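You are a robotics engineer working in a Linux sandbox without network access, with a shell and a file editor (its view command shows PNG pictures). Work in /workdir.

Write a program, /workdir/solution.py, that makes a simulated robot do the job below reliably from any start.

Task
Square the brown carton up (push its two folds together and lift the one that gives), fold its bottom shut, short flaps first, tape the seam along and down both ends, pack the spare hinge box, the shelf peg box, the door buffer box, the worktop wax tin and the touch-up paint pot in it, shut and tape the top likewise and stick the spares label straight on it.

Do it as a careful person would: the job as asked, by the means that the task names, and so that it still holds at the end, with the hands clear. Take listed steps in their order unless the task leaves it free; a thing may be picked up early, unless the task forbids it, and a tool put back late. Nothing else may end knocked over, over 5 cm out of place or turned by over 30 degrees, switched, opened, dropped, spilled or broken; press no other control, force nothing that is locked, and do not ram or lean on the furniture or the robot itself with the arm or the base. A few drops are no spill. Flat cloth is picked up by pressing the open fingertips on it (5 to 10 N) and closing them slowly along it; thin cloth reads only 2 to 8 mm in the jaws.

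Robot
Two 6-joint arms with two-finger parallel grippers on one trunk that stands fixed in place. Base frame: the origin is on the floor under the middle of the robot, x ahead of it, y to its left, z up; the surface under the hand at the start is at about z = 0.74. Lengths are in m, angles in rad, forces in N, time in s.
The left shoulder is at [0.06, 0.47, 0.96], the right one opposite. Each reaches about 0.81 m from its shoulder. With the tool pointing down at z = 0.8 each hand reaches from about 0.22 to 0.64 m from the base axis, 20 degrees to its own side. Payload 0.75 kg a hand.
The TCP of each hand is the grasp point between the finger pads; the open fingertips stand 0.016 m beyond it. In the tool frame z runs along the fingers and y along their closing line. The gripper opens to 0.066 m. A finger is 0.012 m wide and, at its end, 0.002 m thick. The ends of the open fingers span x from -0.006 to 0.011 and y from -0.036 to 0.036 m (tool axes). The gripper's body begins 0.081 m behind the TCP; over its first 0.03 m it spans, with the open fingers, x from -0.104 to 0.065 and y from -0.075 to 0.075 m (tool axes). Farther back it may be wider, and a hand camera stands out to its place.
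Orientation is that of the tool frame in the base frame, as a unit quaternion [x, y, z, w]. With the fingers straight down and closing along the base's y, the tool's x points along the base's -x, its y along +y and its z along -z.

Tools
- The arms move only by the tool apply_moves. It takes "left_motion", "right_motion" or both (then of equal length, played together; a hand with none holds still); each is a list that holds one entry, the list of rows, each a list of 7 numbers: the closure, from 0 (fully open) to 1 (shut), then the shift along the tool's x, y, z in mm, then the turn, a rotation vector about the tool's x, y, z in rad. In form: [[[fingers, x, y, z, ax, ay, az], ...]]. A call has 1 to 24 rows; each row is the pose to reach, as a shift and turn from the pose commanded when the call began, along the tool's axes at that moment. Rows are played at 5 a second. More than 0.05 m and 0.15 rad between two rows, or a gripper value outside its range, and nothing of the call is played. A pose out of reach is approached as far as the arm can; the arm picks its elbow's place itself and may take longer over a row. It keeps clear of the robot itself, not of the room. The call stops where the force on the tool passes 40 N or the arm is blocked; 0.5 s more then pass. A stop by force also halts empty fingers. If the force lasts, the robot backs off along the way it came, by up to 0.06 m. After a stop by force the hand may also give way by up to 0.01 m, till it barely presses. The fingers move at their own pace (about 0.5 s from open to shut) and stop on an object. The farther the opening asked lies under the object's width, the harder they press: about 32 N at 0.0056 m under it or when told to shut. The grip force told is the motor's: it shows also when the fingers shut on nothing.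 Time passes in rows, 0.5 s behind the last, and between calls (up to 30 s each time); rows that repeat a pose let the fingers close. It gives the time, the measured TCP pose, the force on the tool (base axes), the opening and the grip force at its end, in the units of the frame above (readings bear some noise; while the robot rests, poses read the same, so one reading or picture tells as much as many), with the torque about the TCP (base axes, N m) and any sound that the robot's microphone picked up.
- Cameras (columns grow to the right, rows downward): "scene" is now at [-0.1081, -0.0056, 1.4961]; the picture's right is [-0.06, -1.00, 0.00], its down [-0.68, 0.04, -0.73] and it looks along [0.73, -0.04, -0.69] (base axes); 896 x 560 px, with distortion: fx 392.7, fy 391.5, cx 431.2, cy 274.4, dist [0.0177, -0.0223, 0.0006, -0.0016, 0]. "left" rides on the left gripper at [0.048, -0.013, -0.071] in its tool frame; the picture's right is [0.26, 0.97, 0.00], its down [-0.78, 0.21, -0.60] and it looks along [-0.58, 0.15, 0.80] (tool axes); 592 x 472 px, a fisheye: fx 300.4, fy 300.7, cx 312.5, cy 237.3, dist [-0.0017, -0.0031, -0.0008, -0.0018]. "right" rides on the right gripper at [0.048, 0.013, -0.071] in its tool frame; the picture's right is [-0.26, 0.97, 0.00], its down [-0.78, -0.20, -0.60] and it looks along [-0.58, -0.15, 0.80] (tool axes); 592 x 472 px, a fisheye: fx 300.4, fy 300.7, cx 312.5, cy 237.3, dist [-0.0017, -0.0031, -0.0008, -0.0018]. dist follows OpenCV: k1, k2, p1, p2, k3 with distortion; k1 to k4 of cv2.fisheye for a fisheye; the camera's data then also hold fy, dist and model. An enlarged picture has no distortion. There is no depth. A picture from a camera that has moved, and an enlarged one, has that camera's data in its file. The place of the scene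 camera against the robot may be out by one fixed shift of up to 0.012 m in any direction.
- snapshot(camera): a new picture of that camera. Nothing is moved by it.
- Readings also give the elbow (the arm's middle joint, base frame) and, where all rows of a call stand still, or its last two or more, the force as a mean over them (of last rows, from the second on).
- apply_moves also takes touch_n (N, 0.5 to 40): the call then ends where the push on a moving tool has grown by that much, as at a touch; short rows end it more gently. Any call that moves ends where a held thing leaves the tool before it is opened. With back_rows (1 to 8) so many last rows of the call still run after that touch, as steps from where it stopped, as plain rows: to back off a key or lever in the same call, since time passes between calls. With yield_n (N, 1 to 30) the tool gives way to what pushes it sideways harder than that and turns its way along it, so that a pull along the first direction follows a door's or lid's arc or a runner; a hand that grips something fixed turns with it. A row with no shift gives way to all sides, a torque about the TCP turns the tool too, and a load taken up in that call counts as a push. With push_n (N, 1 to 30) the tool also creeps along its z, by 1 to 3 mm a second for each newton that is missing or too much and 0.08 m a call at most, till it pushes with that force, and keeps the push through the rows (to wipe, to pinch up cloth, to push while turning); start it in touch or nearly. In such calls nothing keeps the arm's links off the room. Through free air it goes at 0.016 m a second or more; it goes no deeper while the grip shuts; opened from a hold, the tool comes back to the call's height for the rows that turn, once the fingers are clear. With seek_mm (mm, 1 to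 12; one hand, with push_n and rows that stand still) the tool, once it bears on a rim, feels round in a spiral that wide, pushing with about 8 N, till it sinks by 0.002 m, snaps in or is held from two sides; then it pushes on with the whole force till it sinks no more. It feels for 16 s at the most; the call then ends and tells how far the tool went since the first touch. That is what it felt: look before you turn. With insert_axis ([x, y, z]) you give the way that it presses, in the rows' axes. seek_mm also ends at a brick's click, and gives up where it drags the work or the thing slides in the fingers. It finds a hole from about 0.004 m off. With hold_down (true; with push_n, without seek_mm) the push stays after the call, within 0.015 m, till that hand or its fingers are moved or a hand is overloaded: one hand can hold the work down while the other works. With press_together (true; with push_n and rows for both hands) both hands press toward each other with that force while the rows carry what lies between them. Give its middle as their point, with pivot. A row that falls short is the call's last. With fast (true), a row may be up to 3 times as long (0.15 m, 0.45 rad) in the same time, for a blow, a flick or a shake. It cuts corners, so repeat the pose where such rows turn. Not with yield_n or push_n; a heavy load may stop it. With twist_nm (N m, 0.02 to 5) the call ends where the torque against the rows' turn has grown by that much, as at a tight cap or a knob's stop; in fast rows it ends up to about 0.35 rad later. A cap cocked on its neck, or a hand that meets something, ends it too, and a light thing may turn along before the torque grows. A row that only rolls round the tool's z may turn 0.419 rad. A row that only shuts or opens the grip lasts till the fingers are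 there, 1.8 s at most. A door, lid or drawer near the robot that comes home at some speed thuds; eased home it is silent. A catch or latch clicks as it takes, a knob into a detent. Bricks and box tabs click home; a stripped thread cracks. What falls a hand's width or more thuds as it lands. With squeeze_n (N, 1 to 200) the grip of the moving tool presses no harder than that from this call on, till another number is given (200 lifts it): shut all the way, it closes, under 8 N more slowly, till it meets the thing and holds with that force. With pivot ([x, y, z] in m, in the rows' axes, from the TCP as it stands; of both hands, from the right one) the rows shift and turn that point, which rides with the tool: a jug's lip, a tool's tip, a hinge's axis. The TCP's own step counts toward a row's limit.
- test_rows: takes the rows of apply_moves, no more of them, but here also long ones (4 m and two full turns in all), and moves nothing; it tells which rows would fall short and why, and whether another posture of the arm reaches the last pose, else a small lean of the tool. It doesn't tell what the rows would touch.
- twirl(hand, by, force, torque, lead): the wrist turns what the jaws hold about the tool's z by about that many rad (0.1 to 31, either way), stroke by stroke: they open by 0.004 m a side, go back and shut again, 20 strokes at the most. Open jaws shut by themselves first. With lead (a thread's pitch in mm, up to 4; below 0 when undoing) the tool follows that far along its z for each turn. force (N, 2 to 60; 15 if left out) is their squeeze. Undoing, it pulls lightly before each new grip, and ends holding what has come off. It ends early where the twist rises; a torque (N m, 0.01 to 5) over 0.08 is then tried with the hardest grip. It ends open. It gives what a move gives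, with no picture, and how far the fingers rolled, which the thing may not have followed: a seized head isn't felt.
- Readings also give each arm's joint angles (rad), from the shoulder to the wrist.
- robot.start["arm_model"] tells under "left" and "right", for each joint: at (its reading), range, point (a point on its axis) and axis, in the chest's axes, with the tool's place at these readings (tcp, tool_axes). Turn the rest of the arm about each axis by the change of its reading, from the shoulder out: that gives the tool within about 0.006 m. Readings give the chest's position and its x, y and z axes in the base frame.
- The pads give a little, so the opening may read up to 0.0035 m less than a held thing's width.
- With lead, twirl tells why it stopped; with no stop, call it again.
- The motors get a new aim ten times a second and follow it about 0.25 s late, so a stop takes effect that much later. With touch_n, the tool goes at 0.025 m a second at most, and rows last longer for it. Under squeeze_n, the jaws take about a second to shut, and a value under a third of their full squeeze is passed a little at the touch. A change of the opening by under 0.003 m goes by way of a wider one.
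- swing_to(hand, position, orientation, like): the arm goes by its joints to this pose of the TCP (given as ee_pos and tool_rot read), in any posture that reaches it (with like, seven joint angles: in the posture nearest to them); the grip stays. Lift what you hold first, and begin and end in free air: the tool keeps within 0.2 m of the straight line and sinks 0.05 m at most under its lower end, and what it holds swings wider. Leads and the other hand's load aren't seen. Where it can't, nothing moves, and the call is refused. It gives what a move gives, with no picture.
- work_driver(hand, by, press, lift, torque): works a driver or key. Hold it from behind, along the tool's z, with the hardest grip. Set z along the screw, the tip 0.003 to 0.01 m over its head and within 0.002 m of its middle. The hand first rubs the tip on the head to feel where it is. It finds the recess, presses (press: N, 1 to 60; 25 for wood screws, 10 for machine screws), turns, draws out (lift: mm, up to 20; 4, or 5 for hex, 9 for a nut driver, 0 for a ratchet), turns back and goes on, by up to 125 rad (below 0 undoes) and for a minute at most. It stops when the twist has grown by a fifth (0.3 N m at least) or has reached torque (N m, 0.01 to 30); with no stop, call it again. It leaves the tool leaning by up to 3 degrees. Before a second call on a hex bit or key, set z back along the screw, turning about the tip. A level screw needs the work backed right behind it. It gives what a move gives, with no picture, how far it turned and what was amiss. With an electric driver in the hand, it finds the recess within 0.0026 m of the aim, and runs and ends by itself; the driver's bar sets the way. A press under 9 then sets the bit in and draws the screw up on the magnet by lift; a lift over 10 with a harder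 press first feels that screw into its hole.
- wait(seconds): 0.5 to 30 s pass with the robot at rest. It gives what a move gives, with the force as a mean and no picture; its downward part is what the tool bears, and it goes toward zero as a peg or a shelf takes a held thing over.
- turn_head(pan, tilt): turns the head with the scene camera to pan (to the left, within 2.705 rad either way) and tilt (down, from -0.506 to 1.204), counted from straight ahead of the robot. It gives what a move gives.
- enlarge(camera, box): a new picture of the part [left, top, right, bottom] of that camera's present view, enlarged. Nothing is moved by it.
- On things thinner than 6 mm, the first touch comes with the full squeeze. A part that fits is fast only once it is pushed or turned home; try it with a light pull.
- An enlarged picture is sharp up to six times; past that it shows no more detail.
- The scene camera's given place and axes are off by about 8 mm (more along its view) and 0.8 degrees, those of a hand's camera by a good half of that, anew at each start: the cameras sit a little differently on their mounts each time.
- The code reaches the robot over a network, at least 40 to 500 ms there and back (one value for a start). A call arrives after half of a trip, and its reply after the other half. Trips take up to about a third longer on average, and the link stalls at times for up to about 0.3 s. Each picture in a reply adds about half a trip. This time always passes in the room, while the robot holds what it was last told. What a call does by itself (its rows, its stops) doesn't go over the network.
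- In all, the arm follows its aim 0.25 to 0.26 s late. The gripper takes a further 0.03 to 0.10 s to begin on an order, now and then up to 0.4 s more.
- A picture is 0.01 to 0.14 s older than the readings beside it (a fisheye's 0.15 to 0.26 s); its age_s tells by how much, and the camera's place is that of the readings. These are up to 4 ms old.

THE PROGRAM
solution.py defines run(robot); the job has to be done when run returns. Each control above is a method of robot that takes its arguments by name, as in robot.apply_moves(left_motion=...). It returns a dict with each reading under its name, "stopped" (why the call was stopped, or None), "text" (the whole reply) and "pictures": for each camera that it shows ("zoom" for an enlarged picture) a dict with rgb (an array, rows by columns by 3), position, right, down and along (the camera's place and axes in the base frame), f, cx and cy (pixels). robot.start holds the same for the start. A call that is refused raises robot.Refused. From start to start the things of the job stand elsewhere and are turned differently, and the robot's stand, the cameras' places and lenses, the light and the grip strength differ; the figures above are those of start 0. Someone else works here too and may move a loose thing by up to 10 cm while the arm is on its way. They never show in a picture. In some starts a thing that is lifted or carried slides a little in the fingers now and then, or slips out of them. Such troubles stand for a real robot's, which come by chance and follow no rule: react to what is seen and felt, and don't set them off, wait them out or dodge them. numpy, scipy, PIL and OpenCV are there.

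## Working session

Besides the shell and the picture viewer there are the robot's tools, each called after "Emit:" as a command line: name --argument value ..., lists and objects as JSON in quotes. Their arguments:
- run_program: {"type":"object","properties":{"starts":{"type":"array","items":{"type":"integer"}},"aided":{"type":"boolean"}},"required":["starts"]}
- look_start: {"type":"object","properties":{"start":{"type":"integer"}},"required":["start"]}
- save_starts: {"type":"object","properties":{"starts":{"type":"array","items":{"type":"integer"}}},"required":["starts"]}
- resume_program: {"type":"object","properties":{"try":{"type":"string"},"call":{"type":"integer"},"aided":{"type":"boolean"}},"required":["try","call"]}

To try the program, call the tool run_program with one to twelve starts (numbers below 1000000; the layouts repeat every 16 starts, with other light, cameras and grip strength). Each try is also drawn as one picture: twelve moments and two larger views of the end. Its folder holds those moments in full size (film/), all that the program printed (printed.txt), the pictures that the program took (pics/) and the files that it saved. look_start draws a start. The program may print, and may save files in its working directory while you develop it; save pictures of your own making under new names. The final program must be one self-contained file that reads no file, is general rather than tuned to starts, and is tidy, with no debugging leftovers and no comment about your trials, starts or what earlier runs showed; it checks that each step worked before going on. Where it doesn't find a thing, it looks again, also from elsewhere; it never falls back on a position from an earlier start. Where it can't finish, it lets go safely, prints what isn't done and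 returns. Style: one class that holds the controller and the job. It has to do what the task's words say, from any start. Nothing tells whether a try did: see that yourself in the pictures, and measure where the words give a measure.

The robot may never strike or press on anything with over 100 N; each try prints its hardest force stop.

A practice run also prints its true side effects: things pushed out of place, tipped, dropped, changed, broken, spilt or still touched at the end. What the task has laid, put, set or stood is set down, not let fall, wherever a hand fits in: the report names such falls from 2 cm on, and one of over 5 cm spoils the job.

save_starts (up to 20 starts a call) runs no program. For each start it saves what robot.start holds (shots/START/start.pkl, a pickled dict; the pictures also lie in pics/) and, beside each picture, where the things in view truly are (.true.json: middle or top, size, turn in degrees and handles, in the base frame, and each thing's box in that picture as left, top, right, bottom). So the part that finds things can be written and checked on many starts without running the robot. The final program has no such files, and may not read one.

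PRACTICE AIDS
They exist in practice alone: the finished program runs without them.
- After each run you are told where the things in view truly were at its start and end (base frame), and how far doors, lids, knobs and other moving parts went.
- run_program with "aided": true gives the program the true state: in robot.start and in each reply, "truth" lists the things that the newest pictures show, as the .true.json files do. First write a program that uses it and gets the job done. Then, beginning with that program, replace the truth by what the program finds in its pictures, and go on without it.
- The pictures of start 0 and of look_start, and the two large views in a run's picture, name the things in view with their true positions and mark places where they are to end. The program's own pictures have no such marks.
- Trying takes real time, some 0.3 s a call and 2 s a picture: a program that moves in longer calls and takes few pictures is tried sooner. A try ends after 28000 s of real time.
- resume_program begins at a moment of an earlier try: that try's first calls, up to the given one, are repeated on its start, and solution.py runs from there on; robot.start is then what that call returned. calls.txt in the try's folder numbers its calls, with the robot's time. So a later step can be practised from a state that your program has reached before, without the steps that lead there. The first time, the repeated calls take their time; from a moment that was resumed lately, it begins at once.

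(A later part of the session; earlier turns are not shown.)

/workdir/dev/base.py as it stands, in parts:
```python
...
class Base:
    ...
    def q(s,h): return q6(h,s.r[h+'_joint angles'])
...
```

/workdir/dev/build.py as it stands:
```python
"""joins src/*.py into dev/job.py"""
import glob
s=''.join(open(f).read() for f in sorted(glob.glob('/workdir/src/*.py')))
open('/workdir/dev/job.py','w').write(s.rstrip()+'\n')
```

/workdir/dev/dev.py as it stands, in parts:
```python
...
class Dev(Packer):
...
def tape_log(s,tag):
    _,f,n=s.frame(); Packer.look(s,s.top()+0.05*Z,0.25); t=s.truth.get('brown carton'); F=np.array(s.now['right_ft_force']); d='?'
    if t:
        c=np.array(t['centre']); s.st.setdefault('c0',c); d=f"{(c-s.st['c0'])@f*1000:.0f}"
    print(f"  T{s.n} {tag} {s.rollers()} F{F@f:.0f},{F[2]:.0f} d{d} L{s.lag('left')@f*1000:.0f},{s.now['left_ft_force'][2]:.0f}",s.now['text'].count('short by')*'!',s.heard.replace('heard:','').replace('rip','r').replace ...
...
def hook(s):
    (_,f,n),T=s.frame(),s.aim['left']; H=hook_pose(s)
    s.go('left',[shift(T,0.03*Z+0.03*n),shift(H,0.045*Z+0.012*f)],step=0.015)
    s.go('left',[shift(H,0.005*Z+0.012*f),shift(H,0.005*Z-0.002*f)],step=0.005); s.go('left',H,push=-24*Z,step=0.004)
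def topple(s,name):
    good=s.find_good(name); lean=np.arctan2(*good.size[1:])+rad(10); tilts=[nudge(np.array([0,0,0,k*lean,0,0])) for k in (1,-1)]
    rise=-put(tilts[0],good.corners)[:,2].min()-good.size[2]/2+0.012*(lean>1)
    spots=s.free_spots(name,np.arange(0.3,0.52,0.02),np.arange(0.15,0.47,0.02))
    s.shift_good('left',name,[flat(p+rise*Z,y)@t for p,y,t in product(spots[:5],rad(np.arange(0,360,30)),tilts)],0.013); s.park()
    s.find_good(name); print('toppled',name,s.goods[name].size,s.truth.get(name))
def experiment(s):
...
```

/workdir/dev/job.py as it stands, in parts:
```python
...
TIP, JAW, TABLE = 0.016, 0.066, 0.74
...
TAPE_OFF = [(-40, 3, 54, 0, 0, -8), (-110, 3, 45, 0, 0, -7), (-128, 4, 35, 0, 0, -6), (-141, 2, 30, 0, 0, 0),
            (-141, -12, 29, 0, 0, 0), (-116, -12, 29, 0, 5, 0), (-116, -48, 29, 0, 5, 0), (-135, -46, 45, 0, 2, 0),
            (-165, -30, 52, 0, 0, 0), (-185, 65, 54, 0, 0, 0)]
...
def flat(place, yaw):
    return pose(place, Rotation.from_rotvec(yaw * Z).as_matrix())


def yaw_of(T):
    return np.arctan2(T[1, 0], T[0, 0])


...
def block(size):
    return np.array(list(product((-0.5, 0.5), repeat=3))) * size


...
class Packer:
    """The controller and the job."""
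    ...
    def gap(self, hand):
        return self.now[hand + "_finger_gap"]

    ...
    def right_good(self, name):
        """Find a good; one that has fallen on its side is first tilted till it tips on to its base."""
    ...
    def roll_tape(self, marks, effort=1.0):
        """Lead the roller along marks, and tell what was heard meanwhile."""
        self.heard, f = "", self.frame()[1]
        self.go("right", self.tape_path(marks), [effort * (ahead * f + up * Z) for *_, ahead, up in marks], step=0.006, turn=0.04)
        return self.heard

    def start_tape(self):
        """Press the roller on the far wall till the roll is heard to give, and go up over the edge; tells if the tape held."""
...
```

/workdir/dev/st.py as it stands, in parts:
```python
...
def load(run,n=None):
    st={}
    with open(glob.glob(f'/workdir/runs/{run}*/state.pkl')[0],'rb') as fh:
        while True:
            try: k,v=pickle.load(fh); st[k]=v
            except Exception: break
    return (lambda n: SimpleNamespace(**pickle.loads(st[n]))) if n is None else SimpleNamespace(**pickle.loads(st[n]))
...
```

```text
truly, at the start (base frame, m): brown carton middle [0.355, -0.215, 0.742], turned -90.0 degrees; spare hinge box middle [0.526, -0.024, 0.757], turned 3.0 degrees; brown carton inside top [0.31, -0.215, 0.828], turned -90.0 degrees; shelf peg box middle [0.294, 0.18, 0.753], turned 22.0 degrees; door buffer box middle [0.355, -0.057, 0.755], turned -151.0 degrees; worktop wax tin middle [0.404, 0.143, 0.753], turned -2.0 degrees; touch-up paint pot middle [0.441, -0.049, 0.765], turned -13.0 degrees; spares label middle [0.48, 0.08, 0.815], turned -90.0 degrees; label feeder middle [0.506, 0.08, 0.777], turned -90.0 degrees; brown carton left wall middle [0.355, -0.18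, 0.749], turned to 2.0 degrees (shut 90.0, open 0.0); brown carton left bottom flap middle [0.265, -0.18, 0.749], turned to 0.0 degrees (shut 90.0, open 0.0); brown carton front bottom flap middle [0.261, -0.215, 0.742], turned to 0.0 degrees (shut 90.0, open 0.0); brown carton left top flap middle [0.445, -0.18, 0.749], turned to 0.0 degrees (shut 90.0, open 0.0); brown carton back wall middle [0.355, -0.385, 0.752], turned to 178.0 degrees (shut 90.0, open 0.0); brown carton back bottom flap middle [0.261, -0.385, 0.752], turned to 0.0 degrees (shut 90.0, open 0.0); brown carton front top flap middle [0.449, -0.215, 0.742], turned to 0.0 degrees (shut 90.0, open 0.0)
truly, at the end (base frame, m): brown carton middle [0.355, -0.215, 0.742], turned -90.0 degrees; spare hinge box middle [0.526, -0.024, 0.757], turned 3.0 degrees; brown carton inside top [0.31, -0.215, 0.828], turned -90.0 degrees; shelf peg box middle [0.294, 0.18, 0.753], turned 22.0 degrees; door buffer box middle [0.355, -0.057, 0.755], turned -151.0 degrees; worktop wax tin middle [0.404, 0.143, 0.753], turned -2.0 degrees; touch-up paint pot middle [0.441, -0.049, 0.765], turned -13.0 degrees; spares label middle [0.48, 0.08, 0.815], turned -90.0 degrees; label feeder middle [0.506, 0.08, 0.777], turned -90.0 degrees; brown carton left wall middle [0.355, -0.18, 0.749], turned to 2.0 degrees (shut 90.0, open 0.0); brown carton left bottom flap middle [0.265, -0.18, 0.749], turned to 0.0 degrees (shut 90.0, open 0.0); brown carton front bottom flap middle [0.261, -0.215, 0.742], turned to 0.0 degrees (shut 90.0, open 0.0); brown carton left top flap middle [0.445, -0.18, 0.749], turned to 0.0 degrees (shut 90.0, open 0.0); brown carton back wall middle [0.355, -0.385, 0.752], turned to 178.0 degrees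 (shut 90.0, open 0.0); brown carton back bottom flap middle [0.261, -0.385, 0.752], turned to 0.0 degrees (shut 90.0, open 0.0); brown carton front top flap middle [0.449, -0.215, 0.742], turned to 0.0 degrees (shut 90.0, open 0.0)
truly, parts that move: brown carton left wall turns from 90 (shut) to 0 (open) degrees: 2 at the start, 2 to 2 on the way, 2 at the end; brown carton left bottom flap turns from 90 (shut) to 0 (open) degrees: 0 at the start, 0 to 0 on the way, 0 at the end; brown carton front bottom flap turns from 90 (shut) to 0 (open) degrees: 0 at the start, 0 to 0 on the way, 0 at the end; brown carton left top flap turns from 90 (shut) to 0 (open) degrees: 0 at the start, 0 to 0 on the way, 0 at the end; brown carton back wall turns from 90 (shut) to 0 (open) degrees: 178 at the start, 178 to 178 on the way, 178 at the end; brown carton back bottom flap turns from 90 (shut) to 0 (open) degrees: 0 at the start, 0 to 0 on the way, 0 at the end; brown carton front top flap turns from 90 (shut) to 0 (open) degrees: 0 at the start, 0 to 0 on the way, 0 at the end
[0] Traceback (most recent call last):
  File "/workdir/dev/dev.py", line 190, in full
    try: (fn or Packer.work)(s)
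         ~~~~~~~~~~~~~~~~~~~^^^
  File "/workdir/dev/dev.py", line 222, in experiment
    k=np.random.default_rng().integers(12); use=k%2; print('variant',k); job.print('hook' if use else 'aside','topple'*(k<4))
                                                                                                              ~~~~~~~~^^~~~~
TypeError: can't multiply sequence by non-int of type 'numpy.bool'

Traceback (most recent call last):
  File "solution.py", line 3, in run
    def run(robot): full(robot,fn=experiment)
                    ~~~~^^^^^^^^^^^^^^^^^^^^^
  File "/workdir/dev/dev.py", line 192, in full
    s.look(WORK+0.05*Z,0.3); real(f'{time.time()-t0:.0f}s real')
    ~~~~~~^^^^^^^^^^^^^^^^^
  File "/workdir/dev/dev.py", line 88, in look
    v=Packer.look(s,middle,half)
  File "/workdir/dev/job.py", line 895, in look
    whole = SimpleNamespace(**{**vars(self.scene), "eye": correction @ self.scene.eye})
                                 ~~~~^^^^^^^^^^^^
TypeError: vars() argument must have __dict__ attribute

start 30: the program crashed; ended at 0 s after 0 calls; force stops 0; side effects: none; picture: runs/138_start30/film.png
truly, at the start (base frame, m): brown carton middle [0.432, -0.1, 0.742], turned -57.0 degrees; spare hinge box middle [0.45, 0.188, 0.757], turned 93.0 degrees; brown carton inside top [0.395, -0.124, 0.828], turned -57.0 degrees; shelf peg box middle [0.345, 0.161, 0.753], turned 93.0 degrees; door buffer box middle [0.292, 0.306, 0.755], turned 66.0 degrees; worktop wax tin middle [0.545, 0.106, 0.753], turned 165.0 degrees; touch-up paint pot middle [0.456, 0.302, 0.765], turned -155.0 degrees; spares label middle [0.572, 0.231, 0.815], turned -72.0 degrees; brown carton left bottom flap middle [0.338, -0.12, 0.749], turned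 to 0.0 degrees (shut 90.0, open 0.0); brown carton left wall middle [0.413, -0.071, 0.749], turned to 2.0 degrees (shut 90.0, open 0.0); brown carton front bottom flap middle [0.354, -0.151, 0.742], turned to 0.0 degrees (shut 90.0, open 0.0); brown carton left top flap middle [0.488, -0.021, 0.749], turned to 0.0 degrees (shut 90.0, open 0.0); brown carton front top flap middle [0.511, -0.048, 0.742], turned to 0.0 degrees (shut 90.0, open 0.0); brown carton back bottom flap middle [0.447, -0.293, 0.752], turned to 0.0 degrees (shut 90.0, open 0.0); brown carton back wall middle [0.526, -0.242, 0.752], turned to 178.0 degrees (shut 90.0, open 0.0); brown carton back top flap middle [0.604, -0.191, 0.752], turned to 0.0 degrees (shut 90.0, open 0.0)
truly, at the end (base frame, m): brown carton middle [0.432, -0.1, 0.742], turned -57.0 degrees; spare hinge box middle [0.45, 0.188, 0.757], turned 93.0 degrees; brown carton inside top [0.395, -0.124, 0.828], turned -57.0 degrees; shelf peg box middle [0.345, 0.161, 0.753], turned 93.0 degrees; door buffer box middle [0.292, 0.306, 0.755], turned 66.0 degrees; worktop wax tin middle [0.545, 0.106, 0.753], turned 165.0 degrees; touch-up paint pot middle [0.456, 0.302, 0.765], turned -155.0 degrees; spares label middle [0.572, 0.231, 0.815], turned -72.0 degrees; brown carton left bottom flap middle [0.338, -0.12, 0.749], turned to 0.0 degrees (shut 90.0, open 0.0); brown carton left wall middle [0.413, -0.071, 0.749], turned to 2.0 degrees (shut 90.0, open 0.0); brown carton front bottom flap middle [0.354, -0.151, 0.742], turned to 0.0 degrees (shut 90.0, open 0.0); brown carton left top flap middle [0.488, -0.021, 0.749], turned to 0.0 degrees (shut 90.0, open 0.0); brown carton front top flap middle [0.511, -0.048, 0.742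], turned to 0.0 degrees (shut 90.0, open 0.0); brown carton back bottom flap middle [0.447, -0.293, 0.752], turned to 0.0 degrees (shut 90.0, open 0.0); brown carton back wall middle [0.526, -0.242, 0.752], turned to 178.0 degrees (shut 90.0, open 0.0); brown carton back top flap middle [0.604, -0.191, 0.752], turned to 0.0 degrees (shut 90.0, open 0.0)
truly, parts that move: brown carton left bottom flap turns from 90 (shut) to 0 (open) degrees: 0 at the start, 0 to 0 on the way, 0 at the end; brown carton left wall turns from 90 (shut) to 0 (open) degrees: 2 at the start, 2 to 2 on the way, 2 at the end; brown carton front bottom flap turns from 90 (shut) to 0 (open) degrees: 0 at the start, 0 to 0 on the way, 0 at the end; brown carton left top flap turns from 90 (shut) to 0 (open) degrees: 0 at the start, 0 to 0 on the way, 0 at the end; brown carton front top flap turns from 90 (shut) to 0 (open) degrees: 0 at the start, 0 to 0 on the way, 0 at the end; brown carton back bottom flap turns from 90 (shut) to 0 (open) degrees: 0 at the start, 0 to 0 on the way, 0 at the end; brown carton back wall turns from 90 (shut) to 0 (open) degrees: 178 at the start, 178 to 178 on the way, 178 at the end; brown carton back top flap turns from 90 (shut) to 0 (open) degrees: 0 at the start, 0 to 0 on the way, 0 at the end
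[0] Traceback (most recent call last):
  File "/workdir/dev/dev.py", line 190, in full
    try: (fn or Packer.work)(s)
         ~~~~~~~~~~~~~~~~~~~^^^
  File "/workdir/dev/dev.py", line 222, in experiment
    k=np.random.default_rng().integers(12); use=k%2; print('variant',k); job.print('hook' if use else 'aside','topple'*(k<4))
                                                                                                              ~~~~~~~~^^~~~~
TypeError: can't multiply sequence by non-int of type 'numpy.bool'

Traceback (most recent call last):
  File "solution.py", line 3, in run
    def run(robot): full(robot,fn=experiment)
                    ~~~~^^^^^^^^^^^^^^^^^^^^^
  File "/workdir/dev/dev.py", line 192, in full
    s.look(WORK+0.05*Z,0.3); real(f'{time.time()-t0:.0f}s real')
    ~~~~~~^^^^^^^^^^^^^^^^^
  File "/workdir/dev/dev.py", line 88, in look
    v=Packer.look(s,middle,half)
  File "/workdir/dev/job.py", line 895, in look
    whole = SimpleNamespace(**{**vars(self.scene), "eye": correction @ self.scene.eye})
                                 ~~~~^^^^^^^^^^^^
TypeError: vars() argument must have __dict__ attribute

start 31: the program crashed; ended at 0 s after 0 calls; force stops 0; side effects: none; picture: runs/138_start31/film.png
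truly, at the start (base frame, m): brown carton middle [0.329, -0.233, 0.742], turned -85.0 degrees; spare hinge box middle [0.331, 0.068, 0.757], turned -141.0 degrees; brown carton inside top [0.285, -0.237, 0.828], turned -85.0 degrees; shelf peg box middle [0.306, 0.226, 0.753], turned -75.0 degrees; door buffer box middle [0.277, -0.035, 0.755], turned 86.0 degrees; worktop wax tin middle [0.37, -0.035, 0.753], turned 125.0 degrees; touch-up paint pot middle [0.583, -0.061, 0.765], turned 171.0 degrees; spares label middle [0.541, 0.105, 0.815], turned -82.0 degrees; brown carton back wall middle [0.345, -0.402, 0.752], turned to 178.0 degrees (shut 90.0, open 0.0); brown carton back top flap middle [0.438, -0.394, 0.752], turned to 0.0 degrees (shut 90.0, open 0.0); brown carton back bottom flap middle [0.251, -0.411, 0.752], turned to 0.0 degrees (shut 90.0, open 0.0); brown carton front top flap middle [0.423, -0.225, 0.742], turned to 0.0 degrees (shut 90.0, open 0.0); brown carton left wall middle [0.326, -0.198, 0.749], turned to 2.0 degrees (shut 90.0, open 0.0); brown carton left top flap middle [0.416, -0.19, 0.749], turned to 0.0 degrees (shut 90.0, open 0.0); brown carton front bottom flap middle [0.236, -0.241, 0.742], turned to 0.0 degrees (shut 90.0, open 0.0); brown carton left bottom flap middle [0.237, -0.206, 0.749], turned to 0.0 degrees (shut 90.0, open 0.0)
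truly, at the end (base frame, m): brown carton middle [0.329, -0.233, 0.742], turned -85.0 degrees; spare hinge box middle [0.331, 0.068, 0.757], turned -141.0 degrees; brown carton inside top [0.285, -0.237, 0.828], turned -85.0 degrees; shelf peg box middle [0.306, 0.226, 0.753], turned -75.0 degrees; door buffer box middle [0.277, -0.035, 0.755], turned 86.0 degrees; worktop wax tin middle [0.37, -0.035, 0.753], turned 125.0 degrees; touch-up paint pot middle [0.583, -0.061, 0.765], turned 171.0 degrees; spares label middle [0.541, 0.105, 0.815], turned -82.0 degrees; brown carton back wall middle [0.345, -0.402, 0.752], turned to 178.0 degrees (shut 90.0, open 0.0); brown carton back top flap middle [0.438, -0.394, 0.752], turned to 0.0 degrees (shut 90.0, open 0.0); brown carton back bottom flap middle [0.251, -0.411, 0.752], turned to 0.0 degrees (shut 90.0, open 0.0); brown carton front top flap middle [0.423, -0.225, 0.742], turned to 0.0 degrees (shut 90.0, open 0.0); brown carton left wall middle [0.326, -0.198, 0.749], turned to 2.0 degrees (shut 90.0, open 0.0); brown carton left top flap middle [0.416, -0.19, 0.749], turned to 0.0 degrees (shut 90.0, open 0.0); brown carton front bottom flap middle [0.236, -0.241, 0.742], turned to 0.0 degrees (shut 90.0, open 0.0); brown carton left bottom flap middle [0.237, -0.206, 0.749], turned to 0.0 degrees (shut 90.0, open 0.0)
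truly, parts that move: brown carton back wall turns from 90 (shut) to 0 (open) degrees: 178 at the start, 178 to 178 on the way, 178 at the end; brown carton back top flap turns from 90 (shut) to 0 (open) degrees: 0 at the start, 0 to 0 on the way, 0 at the end; brown carton back bottom flap turns from 90 (shut) to 0 (open) degrees: 0 at the start, 0 to 0 on the way, 0 at the end; brown carton front top flap turns from 90 (shut) to 0 (open) degrees: 0 at the start, 0 to 0 on the way, 0 at the end; brown carton left wall turns from 90 (shut) to 0 (open) degrees: 2 at the start, 2 to 2 on the way, 2 at the end; brown carton left top flap turns from 90 (shut) to 0 (open) degrees: 0 at the start, 0 to 0 on the way, 0 at the end; brown carton front bottom flap turns from 90 (shut) to 0 (open) degrees: 0 at the start, 0 to 0 on the way, 0 at the end; brown carton left bottom flap turns from 90 (shut) to 0 (open) degrees: 0 at the start, 0 to 0 on the way, 0 at the end
[0] Traceback (most recent call last):
  File "/workdir/dev/dev.py", line 190, in full
    try: (fn or Packer.work)(s)
         ~~~~~~~~~~~~~~~~~~~^^^
  File "/workdir/dev/dev.py", line 222, in experiment
    k=np.random.default_rng().integers(12); use=k%2; print('variant',k); job.print('hook' if use else 'aside','topple'*(k<4))
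                                                                                                              ~~~~~~~~^^~~~~
TypeError: can't multiply sequence by non-int of type 'numpy.bool'

Traceback (most recent call last):
  File "solution.py", line 3, in run
    def run(robot): full(robot,fn=experiment)
                    ~~~~^^^^^^^^^^^^^^^^^^^^^
  File "/workdir/dev/dev.py", line 192, in full
    s.look(WORK+0.05*Z,0.3); real(f'{time.time()-t0:.0f}s real')
    ~~~~~~^^^^^^^^^^^^^^^^^
  File "/workdir/dev/dev.py", line 88, in look
    v=Packer.look(s,middle,half)
  File "/workdir/dev/job.py", line 895, in look
    whole = SimpleNamespace(**{**vars(self.scene), "eye": correction @ self.scene.eye})
                                 ~~~~^^^^^^^^^^^^
TypeError: vars() argument must have __dict__ attribute

start 21: the program crashed; ended at 0 s after 0 calls; force stops 0; side effects: none; picture: runs/138_start21/film.png
truly, at the start (base frame, m): brown carton middle [0.373, -0.13, 0.742], turned -55.0 degrees; spare hinge box middle [0.32, 0.189, 0.757], turned -46.0 degrees; brown carton inside top [0.336, -0.156, 0.828], turned -55.0 degrees; shelf peg box middle [0.292, 0.366, 0.753], turned 25.0 degrees; door buffer box middle [0.496, 0.208, 0.755], turned 157.0 degrees; worktop wax tin middle [0.446, 0.093, 0.753], turned -40.0 degrees; touch-up paint pot middle [0.557, 0.065, 0.765], turned -4.0 degrees; spares label middle [0.598, 0.205, 0.815], turned -95.0 degrees; brown carton front bottom flap middle [0.296, -0.184, 0.742], turned to 0.0 degrees (shut 90.0, open 0.0); brown carton left wall middle [0.352, -0.101, 0.749], turned to 2.0 degrees (shut 90.0, open 0.0); brown carton left bottom flap middle [0.279, -0.153, 0.749], turned to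 0.0 degrees (shut 90.0, open 0.0); brown carton back wall middle [0.471, -0.268, 0.752], turned to 178.0 degrees (shut 90.0, open 0.0); brown carton back bottom flap middle [0.395, -0.323, 0.752], turned to 0.0 degrees (shut 90.0, open 0.0); brown carton front top flap middle [0.449, -0.075, 0.742], turned to 0.0 degrees (shut 90.0, open 0.0); brown carton left top flap middle [0.426, -0.049, 0.749], turned to 0.0 degrees (shut 90.0, open 0.0); brown carton back top flap middle [0.548, -0.214, 0.752], turned to 0.0 degrees (shut 90.0, open 0.0)
truly, at the end (base frame, m): brown carton middle [0.373, -0.13, 0.742], turned -55.0 degrees; spare hinge box middle [0.32, 0.189, 0.757], turned -46.0 degrees; brown carton inside top [0.336, -0.156, 0.828], turned -55.0 degrees; shelf peg box middle [0.292, 0.366, 0.753], turned 25.0 degrees; door buffer box middle [0.496, 0.208, 0.755], turned 157.0 degrees; worktop wax tin middle [0.446, 0.093, 0.753], turned -40.0 degrees; touch-up paint pot middle [0.557, 0.065, 0.765], turned -4.0 degrees; spares label middle [0.598, 0.205, 0.815], turned -95.0 degrees; brown carton front bottom flap middle [0.296, -0.184, 0.742], turned to 0.0 degrees (shut 90.0, open 0.0); brown carton left wall middle [0.352, -0.101, 0.749], turned to 2.0 degrees (shut 90.0, open 0.0); brown carton left bottom flap middle [0.279, -0.153, 0.749], turned to 0.0 degrees (shut 90.0, open 0.0); brown carton back wall middle [0.471, -0.268, 0.752], turned to 178.0 degrees (shut 90.0, open 0.0); brown carton back bottom flap middle [0.395, -0.323, 0.752], turned to 0.0 degrees (shut 90.0, open 0.0); brown carton front top flap middle [0.449, -0.075, 0.742], turned to 0.0 degrees (shut 90.0, open 0.0); brown carton left top flap middle [0.426, -0.049, 0.749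], turned to 0.0 degrees (shut 90.0, open 0.0); brown carton back top flap middle [0.548, -0.214, 0.752], turned to 0.0 degrees (shut 90.0, open 0.0)
truly, parts that move: brown carton front bottom flap turns from 90 (shut) to 0 (open) degrees: 0 at the start, 0 to 0 on the way, 0 at the end; brown carton left wall turns from 90 (shut) to 0 (open) degrees: 2 at the start, 2 to 2 on the way, 2 at the end; brown carton left bottom flap turns from 90 (shut) to 0 (open) degrees: 0 at the start, 0 to 0 on the way, 0 at the end; brown carton back wall turns from 90 (shut) to 0 (open) degrees: 178 at the start, 178 to 178 on the way, 178 at the end; brown carton back bottom flap turns from 90 (shut) to 0 (open) degrees: 0 at the start, 0 to 0 on the way, 0 at the end; brown carton front top flap turns from 90 (shut) to 0 (open) degrees: 0 at the start, 0 to 0 on the way, 0 at the end; brown carton left top flap turns from 90 (shut) to 0 (open) degrees: 0 at the start, 0 to 0 on the way, 0 at the end; brown carton back top flap turns from 90 (shut) to 0 (open) degrees: 0 at the start, 0 to 0 on the way, 0 at the end
[0] Traceback (most recent call last):
  File "/workdir/dev/dev.py", line 190, in full
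    try: (fn or Packer.work)(s)
         ~~~~~~~~~~~~~~~~~~~^^^
  File "/workdir/dev/dev.py", line 222, in experiment
    k=np.random.default_rng().integers(12); use=k%2; print('variant',k); job.print('hook' if use else 'aside','topple'*(k<4))
                                                                                                              ~~~~~~~~^^~~~~
TypeError: can't multiply sequence by non-int of type 'numpy.bool'

Traceback (most recent call last):
  File "solution.py", line 3, in run
    def run(robot): full(robot,fn=experiment)
                    ~~~~^^^^^^^^^^^^^^^^^^^^^
  File "/workdir/dev/dev.py", line 192, in full
    s.look(WORK+0.05*Z,0.3); real(f'{time.time()-t0:.0f}s real')
    ~~~~~~^^^^^^^^^^^^^^^^^
  File "/workdir/dev/dev.py", line 88, in look
    v=Packer.look(s,middle,half)
  File "/workdir/dev/job.py", line 895, in look
    whole = SimpleNamespace(**{**vars(self.scene), "eye": correction @ self.scene.eye})
                                 ~~~~^^^^^^^^^^^^
TypeError: vars() argument must have __dict__ attribute

start 25: the program crashed; ended at 0 s after 0 calls; force stops 0; side effects: none; picture: runs/138_start25/film.png
truly, at the start (base frame, m): brown carton middle [0.362, -0.182, 0.742], turned -83.0 degrees; spare hinge box middle [0.358, 0.151, 0.757], turned -171.0 degrees; brown carton inside top [0.318, -0.188, 0.828], turned -83.0 degrees; shelf peg box middle [0.379, 0.034, 0.753], turned -59.0 degrees; door buffer box middle [0.479, 0.141, 0.755], turned -150.0 degrees; worktop wax tin middle [0.483, 0.259, 0.753], turned 4.0 degrees; touch-up paint pot middle [0.503, 0.015, 0.765], turned 27.0 degrees; spares label middle [0.594, 0.17, 0.815], turned -83.0 degrees; brown carton back top flap middle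 [0.475, -0.34, 0.752], turned to 0.0 degrees (shut 90.0, open 0.0); brown carton back wall middle [0.382, -0.351, 0.752], turned to 178.0 degrees (shut 90.0, open 0.0); brown carton front top flap middle [0.455, -0.171, 0.742], turned to 0.0 degrees (shut 90.0, open 0.0); brown carton left top flap middle [0.447, -0.137, 0.749], turned to 0.0 degrees (shut 90.0, open 0.0); brown carton left wall middle [0.358, -0.147, 0.749], turned to 2.0 degrees (shut 90.0, open 0.0); brown carton back bottom flap middle [0.289, -0.362, 0.752], turned to 0.0 degrees (shut 90.0, open 0.0); brown carton front bottom flap middle [0.269, -0.193, 0.742], turned to 0.0 degrees (shut 90.0, open 0.0); brown carton left bottom flap middle [0.269, -0.158, 0.749], turned to 0.0 degrees (shut 90.0, open 0.0)
truly, at the end (base frame, m): brown carton middle [0.362, -0.182, 0.742], turned -83.0 degrees; spare hinge box middle [0.358, 0.151, 0.757], turned -171.0 degrees; brown carton inside top [0.318, -0.188, 0.828], turned -83.0 degrees; shelf peg box middle [0.379, 0.034, 0.753], turned -59.0 degrees; door buffer box middle [0.479, 0.141, 0.755], turned -150.0 degrees; worktop wax tin middle [0.483, 0.259, 0.753], turned 4.0 degrees; touch-up paint pot middle [0.503, 0.015, 0.765], turned 27.0 degrees; spares label middle [0.594, 0.17, 0.815], turned -83.0 degrees; brown carton back top flap middle [0.475, -0.34, 0.752], turned to 0.0 degrees (shut 90.0, open 0.0); brown carton back wall middle [0.382, -0.351, 0.752], turned to 178.0 degrees (shut 90.0, open 0.0); brown carton front top flap middle [0.455, -0.171, 0.742], turned to 0.0 degrees (shut 90.0, open 0.0); brown carton left top flap middle [0.447, -0.137, 0.749], turned to 0.0 degrees (shut 90.0, open 0.0); brown carton left wall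 middle [0.358, -0.147, 0.749], turned to 2.0 degrees (shut 90.0, open 0.0); brown carton back bottom flap middle [0.289, -0.362, 0.752], turned to 0.0 degrees (shut 90.0, open 0.0); brown carton front bottom flap middle [0.269, -0.193, 0.742], turned to 0.0 degrees (shut 90.0, open 0.0); brown carton left bottom flap middle [0.269, -0.158, 0.749], turned to 0.0 degrees (shut 90.0, open 0.0)
truly, parts that move: brown carton back top flap turns from 90 (shut) to 0 (open) degrees: 0 at the start, 0 to 0 on the way, 0 at the end; brown carton back wall turns from 90 (shut) to 0 (open) degrees: 178 at the start, 178 to 178 on the way, 178 at the end; brown carton front top flap turns from 90 (shut) to 0 (open) degrees: 0 at the start, 0 to 0 on the way, 0 at the end; brown carton left top flap turns from 90 (shut) to 0 (open) degrees: 0 at the start, 0 to 0 on the way, 0 at the end; brown carton left wall turns from 90 (shut) to 0 (open) degrees: 2 at the start, 2 to 2 on the way, 2 at the end; brown carton back bottom flap turns from 90 (shut) to 0 (open) degrees: 0 at the start, 0 to 0 on the way, 0 at the end; brown carton front bottom flap turns from 90 (shut) to 0 (open) degrees: 0 at the start, 0 to 0 on the way, 0 at the end; brown carton left bottom flap turns from 90 (shut) to 0 (open) degrees: 0 at the start, 0 to 0 on the way, 0 at the end
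[0] Traceback (most recent call last):
  File "/workdir/dev/dev.py", line 190, in full
    try: (fn or Packer.work)(s)
         ~~~~~~~~~~~~~~~~~~~^^^
  File "/workdir/dev/dev.py", line 222, in experiment
    k=np.random.default_rng().integers(12); use=k%2; print('variant',k); job.print('hook' if use else 'aside','topple'*(k<4))
                                                                                                              ~~~~~~~~^^~~~~
TypeError: can't multiply sequence by non-int of type 'numpy.bool'

Traceback (most recent call last):
  File "solution.py", line 3, in run
    def run(robot): full(robot,fn=experiment)
                    ~~~~^^^^^^^^^^^^^^^^^^^^^
  File "/workdir/dev/dev.py", line 192, in full
    s.look(WORK+0.05*Z,0.3); real(f'{time.time()-t0:.0f}s real')
    ~~~~~~^^^^^^^^^^^^^^^^^
  File "/workdir/dev/dev.py", line 88, in look
    v=Packer.look(s,middle,half)
  File "/workdir/dev/job.py", line 895, in look
    whole = SimpleNamespace(**{**vars(self.scene), "eye": correction @ self.scene.eye})
                                 ~~~~^^^^^^^^^^^^
TypeError: vars() argument must have __dict__ attribute
```

```bash
cd /workdir && sed -i "s/k=np.random.default_rng().integers(12); use/k=int(np.random.default_rng().integers(12)); use/" dev/dev.py && cat dev/spy.py dev/st.py && cat src/50_goods.py
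```

```text
import sys; sys.path.insert(0,'/workdir/dev')
from st import *
from why import why
def spy(p,count=8):
    def choose(hand,paths,closure=None,without=(),near=0.02):
        try: return Packer.choose(p,hand,paths,closure,without,near)
        except NoRoom:
            print(hand,len(paths)); why(p,hand,paths[::max(1,len(paths)//count)],closure,without); raise
    p.choose=choose
    def no(*a,**k): raise SystemError
    p.call=no
def tryit(run,n,f):
    p=packer(run,n); p.now=p._now; spy(p); print('==',run,n,p.carton.row.round(3),np.degrees(p.carton.upper).round(),p.edge)
    try: f(p)
    except (NoRoom,SystemError) as e: print(repr(e))
    return p
if __name__=='__main__':
    tryit('136_start8',684,lambda p:p.slide(WORK,WORK_YAW,0.025))
    def g(p): p.find_gun=lambda:0; p.take_gun()
    p=tryit('136_start12',852,g); print(p.gun[:2,3],np.degrees(yaw_of(p.gun)))
    for n in (470,475,480):
        q=load('136_start12',n)
        if 'right' in q.held: G=q.held['right'].grip; print(n,q.gun[:2,3],np.degrees(yaw_of(q.gun)),round(np.degrees(np.arctan2(-G[2,2],G[0,2]))))
    tryit('136_start12',745,lambda p:p.crease(FAR))
import sys,glob,pickle; sys.path.insert(0,'/workdir/dev')
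from dev import *
def load(run,n=None):
    st={}
    with open(glob.glob(f'/workdir/runs/{run}*/state.pkl')[0],'rb') as fh:
        while True:
            try: k,v=pickle.load(fh); st[k]=v
            except Exception: break
    return (lambda n: SimpleNamespace(**pickle.loads(st[n]))) if n is None else SimpleNamespace(**pickle.loads(st[n]))
def views(run):
    d=glob.glob(f'/workdir/runs/{run}*')[0]; out={}
    pics=[(json.load(open(j)),j[:-5]+'.png') for j in sorted(glob.glob(d+'/pics/*zoom.json'),key=lambda f:int(f.split('/')[-1].split('_')[0]))]; k=0
    with open(d+'/views.pkl','rb') as fh:
        while True:
            try: v=pickle.load(fh)
            except Exception: break
            while abs(pics[k][0]['f']-v.f)>0.06 or abs(pics[k][0]['cx']-v.centre[0])>0.06 or abs(pics[k][0]['cy']-v.centre[1])>0.06: k+=1
            v.file=pics[k][1]; k+=1; out[v.n]=v
    return out
def fill(v):
    v.rgb=cv2.imread(v.file)[...,::-1].copy(); v.fields={}; v.tones=tones(v.rgb)-v.table
    solid=cv2.morphologyEx(coloured(v,"dark").astype(np.uint8),cv2.MORPH_OPEN,np.ones((9,9))); v.hidden=cv2.dilate(solid,np.ones((9,9)))>0
    return v
def packer(run,n):
    p=Packer.__new__(Packer); p.__dict__.update(vars(load(run,n))); return p

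    # ---- the goods ----

    def grips(self, good, depth=0.022, leans=None):
        """Tool poses in the frame of a good that hold it across its short side, leaning ahead and aside."""
        leans = leans or [(lean, aside) for aside in (0, 14, -14) for lean in (0, 15, -15, 30, -30, 42, -42, 52, -52)]
        yaws = rad(np.arange(0, 360, 20)) if good.round else (0, np.pi)
        height = max(good.size[2] / 2 - depth, 0.007 - good.size[2] / 2)
        grips = []
        for (lean, aside), yaw in product(leans, yaws):
            end = height * Z + 0.007 * np.tan(rad(lean)) * heading(yaw)
            T = along(tip(end, dipped(heading(yaw), 90 - lean), heading(yaw + np.pi / 2)), [-0.003, 0, 0])
            grips.append(turned(T, heading(yaw), rad(aside), height * Z))
        return grips

    def way_to(self, hand, name, grips):
        """The way down to a good by the best of some grips, and the closure of the jaws for it."""
        good = self.goods[name]
        opening = max(0, 1 - (good.size[1] + 0.018) / JAW)
        paths = [[shift(T, 0.045 * Z), T] for T in (good.T @ grip for grip in grips)]
        return self.choose(hand, paths, opening, (name, *HANDS), near=0.012), opening

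    def pick(self, hand, name, grips):
        """Lift a good by the best of some grips; gives the grip."""
        good = self.goods[name]
        (above, T), opening = self.way_to(hand, name, grips)
        self.closure[hand] = opening
        self.travel(hand, [above, T])
        if not still_there(self.look(good.T[:3, 3], 0.1), GOODS[name][0], put(good.T, good.corners)):
            raise Trouble(f"the {name} has moved")
        for height in (good.size[2] / 2, 0):
            self.go(hand, shift(T, height * Z), step=0.008)
            if self.lag(hand)[2] > 0.005:
                raise Trouble(f"the fingers came down on the {name}")
        self.grip(1, hand)
        if abs(self.gap(hand) + 0.0015 - good.size[1]) > 0.006:
            self.grip(opening, hand)
            raise Trouble(f"the {name} is not in the jaws")
        grip = inverse(good.T) @ T
        del self.things[name]
        self.held[hand] = SimpleNamespace(name=name, home=T, opening=opening)
        self.load[hand] = (0.8, np.array([[*inverse(grip)[:3, 3], np.linalg.norm(good.size[:2]) / 2]]))
        self.go(hand, above, step=0.015)
        return grip

    def set_down(self, hand, path):
        """Bring what a hand holds along a path to rest, let go, and go back the same way."""
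        self.travel(hand, path)
        if self.gap(hand) < 0.01:
            raise Slip(f"the {self.held[hand].name} has slipped out")
        self.go(hand, path[1:-1] + [shift(path[-1], 0.012 * Z)], step=0.015)
        self.go(hand, shift(path[-1], -0.002 * Z), step=0.004)
        del self.load[hand]
        self.grip(self.held.pop(hand).opening, hand)
        self.go(hand, path[-2::-1], step=0.015)

    def free_spots(self, name, xs, ys):
        """Places on the table with room for a good and for fingers round it, the roomiest first."""
        spots = np.array([(x, y, TABLE + self.goods[name].size[2] / 2) for y in ys for x in xs if x > self.edge + 0.05])
        room = np.min([box_distance(*box, spots) for other, box in self.things.items() if other != name], axis=0)
        room = np.minimum(room, (self.left_edge - spots[:, 1]) / 2 + 0.028)
        order = np.argsort(-np.minimum(room, 0.085), kind="stable")
        return spots[order[room[order] > 0.05]][:12]

    def shift_good(self, hand, name, goals, depth=0.022):
        """Carry a good to one of some poses on the table; from under a tilted one the fingers draw out lengthwise."""
        good = self.goods[name]
        grip = self.pick(hand, name, self.grips(good, depth))
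        paths = [[shift(T @ grip, 0.045 * Z) if T[2, 2] > 0.99 else along(T @ grip, -0.05 * Z), T @ grip] for T in goals]
        balls = self.load.pop(hand)
        try:
            path = self.choose(hand, paths, self.held[hand].opening, near=0.012)
        finally:
            self.load[hand] = balls
        good.T = path[-1] @ inverse(grip)
        self.set_down(hand, path)
        self.things[name] = (good.T, good.size / 2)

    def right_good(self, name):
        """Find a good; one that has fallen on its side is first tilted till it tips on to its base."""
        for _ in range(3):
            good = self.find_good(name)
            if good.size[2] == GOODS[name][1][2]:
                return good
            lean, (x, y) = np.arctan2(*good.size[1:]) + rad(13), good.T[:2, 3]
            tilts = [nudge(np.array([0, 0, 0, side * lean, 0, 0])) for side in (1, -1)]
            rise = -put(tilts[0], good.corners)[:, 2].min() - good.size[2] / 2
            hand, ys = ("left", np.arange(0.1, 0.47, 0.02)) if y > 0 else ("right", np.arange(-0.3, 0.06, 0.02))
            spots = self.free_spots(name, np.arange(0.3, 0.52, 0.02), sorted(ys, key=lambda other: abs(other - y)))
            self.shift_good(hand, name, [flat(spot + rise * Z, yaw) @ tilt for spot, yaw, tilt
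                                         in product(spots[:5], rad(np.arange(0, 360, 30)), tilts)], 0.013)
            self.park(hand)
        raise Trouble(f"the {name} does not stay on its base")

    def free_good(self, name):
        """Draw a good away from its neighbours with a fingertip on its top."""
        good = self.find_good(name)
        middle, near = good.T[:3, 3], np.arange(-0.06, 0.061, 0.015)
        touches = [resting(tip(middle, dipped(heading(yaw), dip), roll * heading(yaw + np.pi / 2)), middle[2] + good.size[2] / 2, 0)
                   for dip, yaw, roll in product((75, 60, 45), rad([45, -45, 90, 0, -90]), (1, -1))]
        hand = "left" if middle[1] > 0.03 else "right"
        path = self.choose(hand, [[shift(T, 0.04 * Z), T, shift(T, spot - middle), shift(T, spot - middle + 0.04 * Z)]
                                  for spot in self.free_spots(name, middle[0] + near, middle[1] + near)[:4] for T in touches],
                           1, (name,), near=0.008)
        self.closure[hand] = 1.0
        self.travel(hand, path)
        self.go(hand, [path[1], *path[1:], path[3]], step=0.006, push=np.outer([0, -5, -5, 0, 0], Z))
        self.park(hand)

    def clear_away(self, name):
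        """Stand a good to the left of where the carton is worked on."""

        def places(xs, ys):
            return [flat(spot, yaw) for spot in self.free_spots(name, xs, ys) for yaw in rad(np.arange(0, 360, 45))]

        good = self.right_good(name)
        if good.T[1, 3] - good.size[0] / 2 > 0.1:
            return
        try:
            self.way_to("left", name, self.grips(good))
        except NoRoom:
            self.park("left")
            self.shift_good("right", name, places(np.arange(0.27, 0.44, 0.02), (0.04, 0.02, 0.06, 0, 0.08, -0.02)))
            self.park("right")
            self.find_good(name)
        self.shift_good("left", name, places(np.arange(0.28, 0.62, 0.02), np.arange(0.19, 0.47, 0.02)))

    def clear_table(self):
        """Clear all goods away, from the left on; one that is hemmed in waits for the others."""
        waiting = sorted((name for name in GOODS if name not in self.packed), key=lambda name: -self.goods[name].T[1, 3])
        for turn in range(4):
            for name in list(waiting):
                with suppress(NoRoom):
                    if turn > 1:
                        self.free_good(name)
                    self.attempt(self.clear_away, name)
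                    waiting.remove(name)
        self.park()
```

```bash
cd /workdir && cat > dev/fake.py <<'E'
"""offline: a Dev whose arms are where they are aimed, for finding coding errors"""
import sys; sys.path.insert(0,'/workdir/dev')
from st import *
import dev
def fake(run,n,gap=None):
    p=Dev.__new__(Dev); p.__dict__.update(vars(load(run,n))); p.now=p._now; p.n=n
    p.call=lambda name,**k:{**p.now,'stopped':None,'text':''}
    p.joints=lambda h:p.q[h]; p.save=lambda:0
    if gap: p.gap=lambda h:gap(p,h)
    return p
E
cat > /tmp/b.py <<'E'
import sys; sys.path.insert(0,'/workdir/dev')
from fake import *
Packer.look=lambda *a:None; Dev.look=lambda *a:None
job.still_there=lambda *a:True
p=fake('137_start18',705); dev.hook(p); dev.tape_log(p,'x')
Dev.roll_tape=dev.roll_logged; p.roll_tape(TAPE_OFF[-5:-2]); 
try: p.start_tape()
except Trouble as e: print(e)
import re
n=int(re.findall(r'== clear_table\s+\[(\d+)',open('runs/137_start18/log.txt').read())[0])
for name in ('touch-up paint pot','door buffer box','shelf peg box'):
    p=fake('137_start18',n,lambda p,h:p.goods[name].size[1]-0.001); p.find_good=lambda nm:p.goods[nm]
    dev.topple(p,name)
    g=p.goods[name]; g.size=g.size[[0,2,1]] if not g.round else g.size[[2,0,1]]; g.round=False; g.T=flat([*g.T[:2,3],TABLE+g.size[2]/2],yaw_of(g.T)); g.corners=block(g.size)
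    try: p.right_good(name)
    except Trouble as e: print(name,repr(e))
class P: pass
Packer.work=lambda s:0
dev.experiment(p); dev.experiment(p)
E
OMP_NUM_THREADS=1 python3 /tmp/b.py 2>&1 | cut -c1-200 | tail -32
```

```text
  T705 -116,-30 est[-116,0,-30]p29w-0,-0 true[92,-13,136]p52w-18,-11 g21.5 F3,-3 d0 L0,14  
  T705 -116,-48 est[-116,0,-48]p29w0,-0 true[92,-13,136]p52w-18,-11 g21.5 F3,-3 d0 L0,14  
  T705 -135,-46 est[-135,0,-46]p45w-0,0 true[92,-13,136]p52w-18,-11 g21.5 F3,-3 d0 L0,14  
  T705 162,25 est[162,0,25]p58w-10,0 true[92,-13,136]p52w-18,-11 g21.5 F3,-3 d0 L0,14  
  T705 162,-44 est[162,0,-44]p66w-11,0 true[92,-13,136]p52w-18,-11 g21.5 F3,-3 d0 L0,14  
  T705 123,-44 est[123,0,-44]p67w-11,0 true[92,-13,136]p52w-18,-11 g21.5 F3,-3 d0 L0,14  
  T705 123,-31 est[123,0,-31]p66w-9,-0 true[92,-13,136]p52w-18,-11 g21.5 F3,-3 d0 L0,14  
  T705 162,-44 est[162,0,-44]p66w-11,0 true[92,-13,136]p52w-18,-11 g21.5 F3,-3 d0 L0,14  
  T705 123,-44 est[123,0,-44]p67w-11,0 true[92,-13,136]p52w-18,-11 g21.5 F3,-3 d0 L0,14  
  T705 123,-31 est[123,0,-31]p66w-9,-0 true[92,-13,136]p52w-18,-11 g21.5 F3,-3 d0 L0,14  
  T705 162,-44 est[162,0,-44]p66w-11,0 true[92,-13,136]p52w-18,-11 g21.5 F3,-3 d0 L0,14  
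  T705 123,-44 est[123,0,-44]p67w-11,0 true[92,-13,136]p52w-18,-11 g21.5 F3,-3 d0 L0,14  
  T705 123,-31 est[123,0,-31]p66w-9,-0 true[92,-13,136]p52w-18,-11 g21.5 F3,-3 d0 L0,14  
  T705 162,-44 est[162,0,-44]p66w-11,0 true[92,-13,136]p52w-18,-11 g21.5 F3,-3 d0 L0,14  
  T705 162,25 est[162,0,25]p58w-10,0 true[92,-13,136]p52w-18,-11 g21.5 F3,-3 d0 L0,14  
  T705 175,50 est[175,0,50]p55w-10,0 true[92,-13,136]p52w-18,-11 g21.5 F3,-3 d0 L0,14  
the tape does not catch
toppled touch-up paint pot [0.042 0.042 0.05 ] {'name': 'touch-up paint pot', 'centre': [0.355, 0.075, 0.765], 'size': [0.042, 0.042, 0.05], 'yaw': -42.0, 'tilt': 0, 'foot_top_z': [0.74, 0.79]}
touch-up paint pot Trouble('the touch-up paint pot does not stay on its base')
toppled door buffer box [0.07  0.036 0.03 ] {'name': 'door buffer box', 'centre': [0.464, 0.251, 0.755], 'size': [0.07, 0.036, 0.03], 'yaw': 50.0, 'tilt': 0, 'foot_top_z': [0.74, 0.77]}
door buffer box Trouble('the door buffer box does not stay on its base')
toppled shelf peg box [0.058 0.04  0.026] {'name': 'shelf peg box', 'centre': [0.388, 0.171, 0.753], 'size': [0.058, 0.04, 0.026], 'yaw': -84.0, 'tilt': 0, 'foot_top_z': [0.74, 0.766]}
shelf peg box Trouble('the shelf peg box does not stay on its base')
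variant 11
Traceback (most recent call last):
  File "/tmp/b.py", line 19, in <module>
    dev.experiment(p); dev.experiment(p)
    ~~~~~~~~~~~~~~^^^
  File "/workdir/dev/dev.py", line 222, in experiment
    k=int(np.random.default_rng().integers(12)); use=k%2; print('variant',k); job.print('hook' if use else 'aside','topple'*(k<4))
                                                                              ^^^^^^^^^
AttributeError: module 'job' has no attribute 'print'
```

```bash
cd /workdir && sed -i 's/^class P: pass/job.print=print/' /tmp/b.py && OMP_NUM_THREADS=1 python3 /tmp/b.py 2>&1 | cut -c1-160 | tail -5; cat solution.py; ls runs | tail -3
```

```text
shelf peg box Trouble('the shelf peg box does not stay on its base')
variant 10
aside 
variant 1
hook topple
import sys; sys.path.insert(0,'/workdir/dev')
from dev import *
def run(robot): full(robot,fn=experiment)
138_start28
138_start30
138_start31
```

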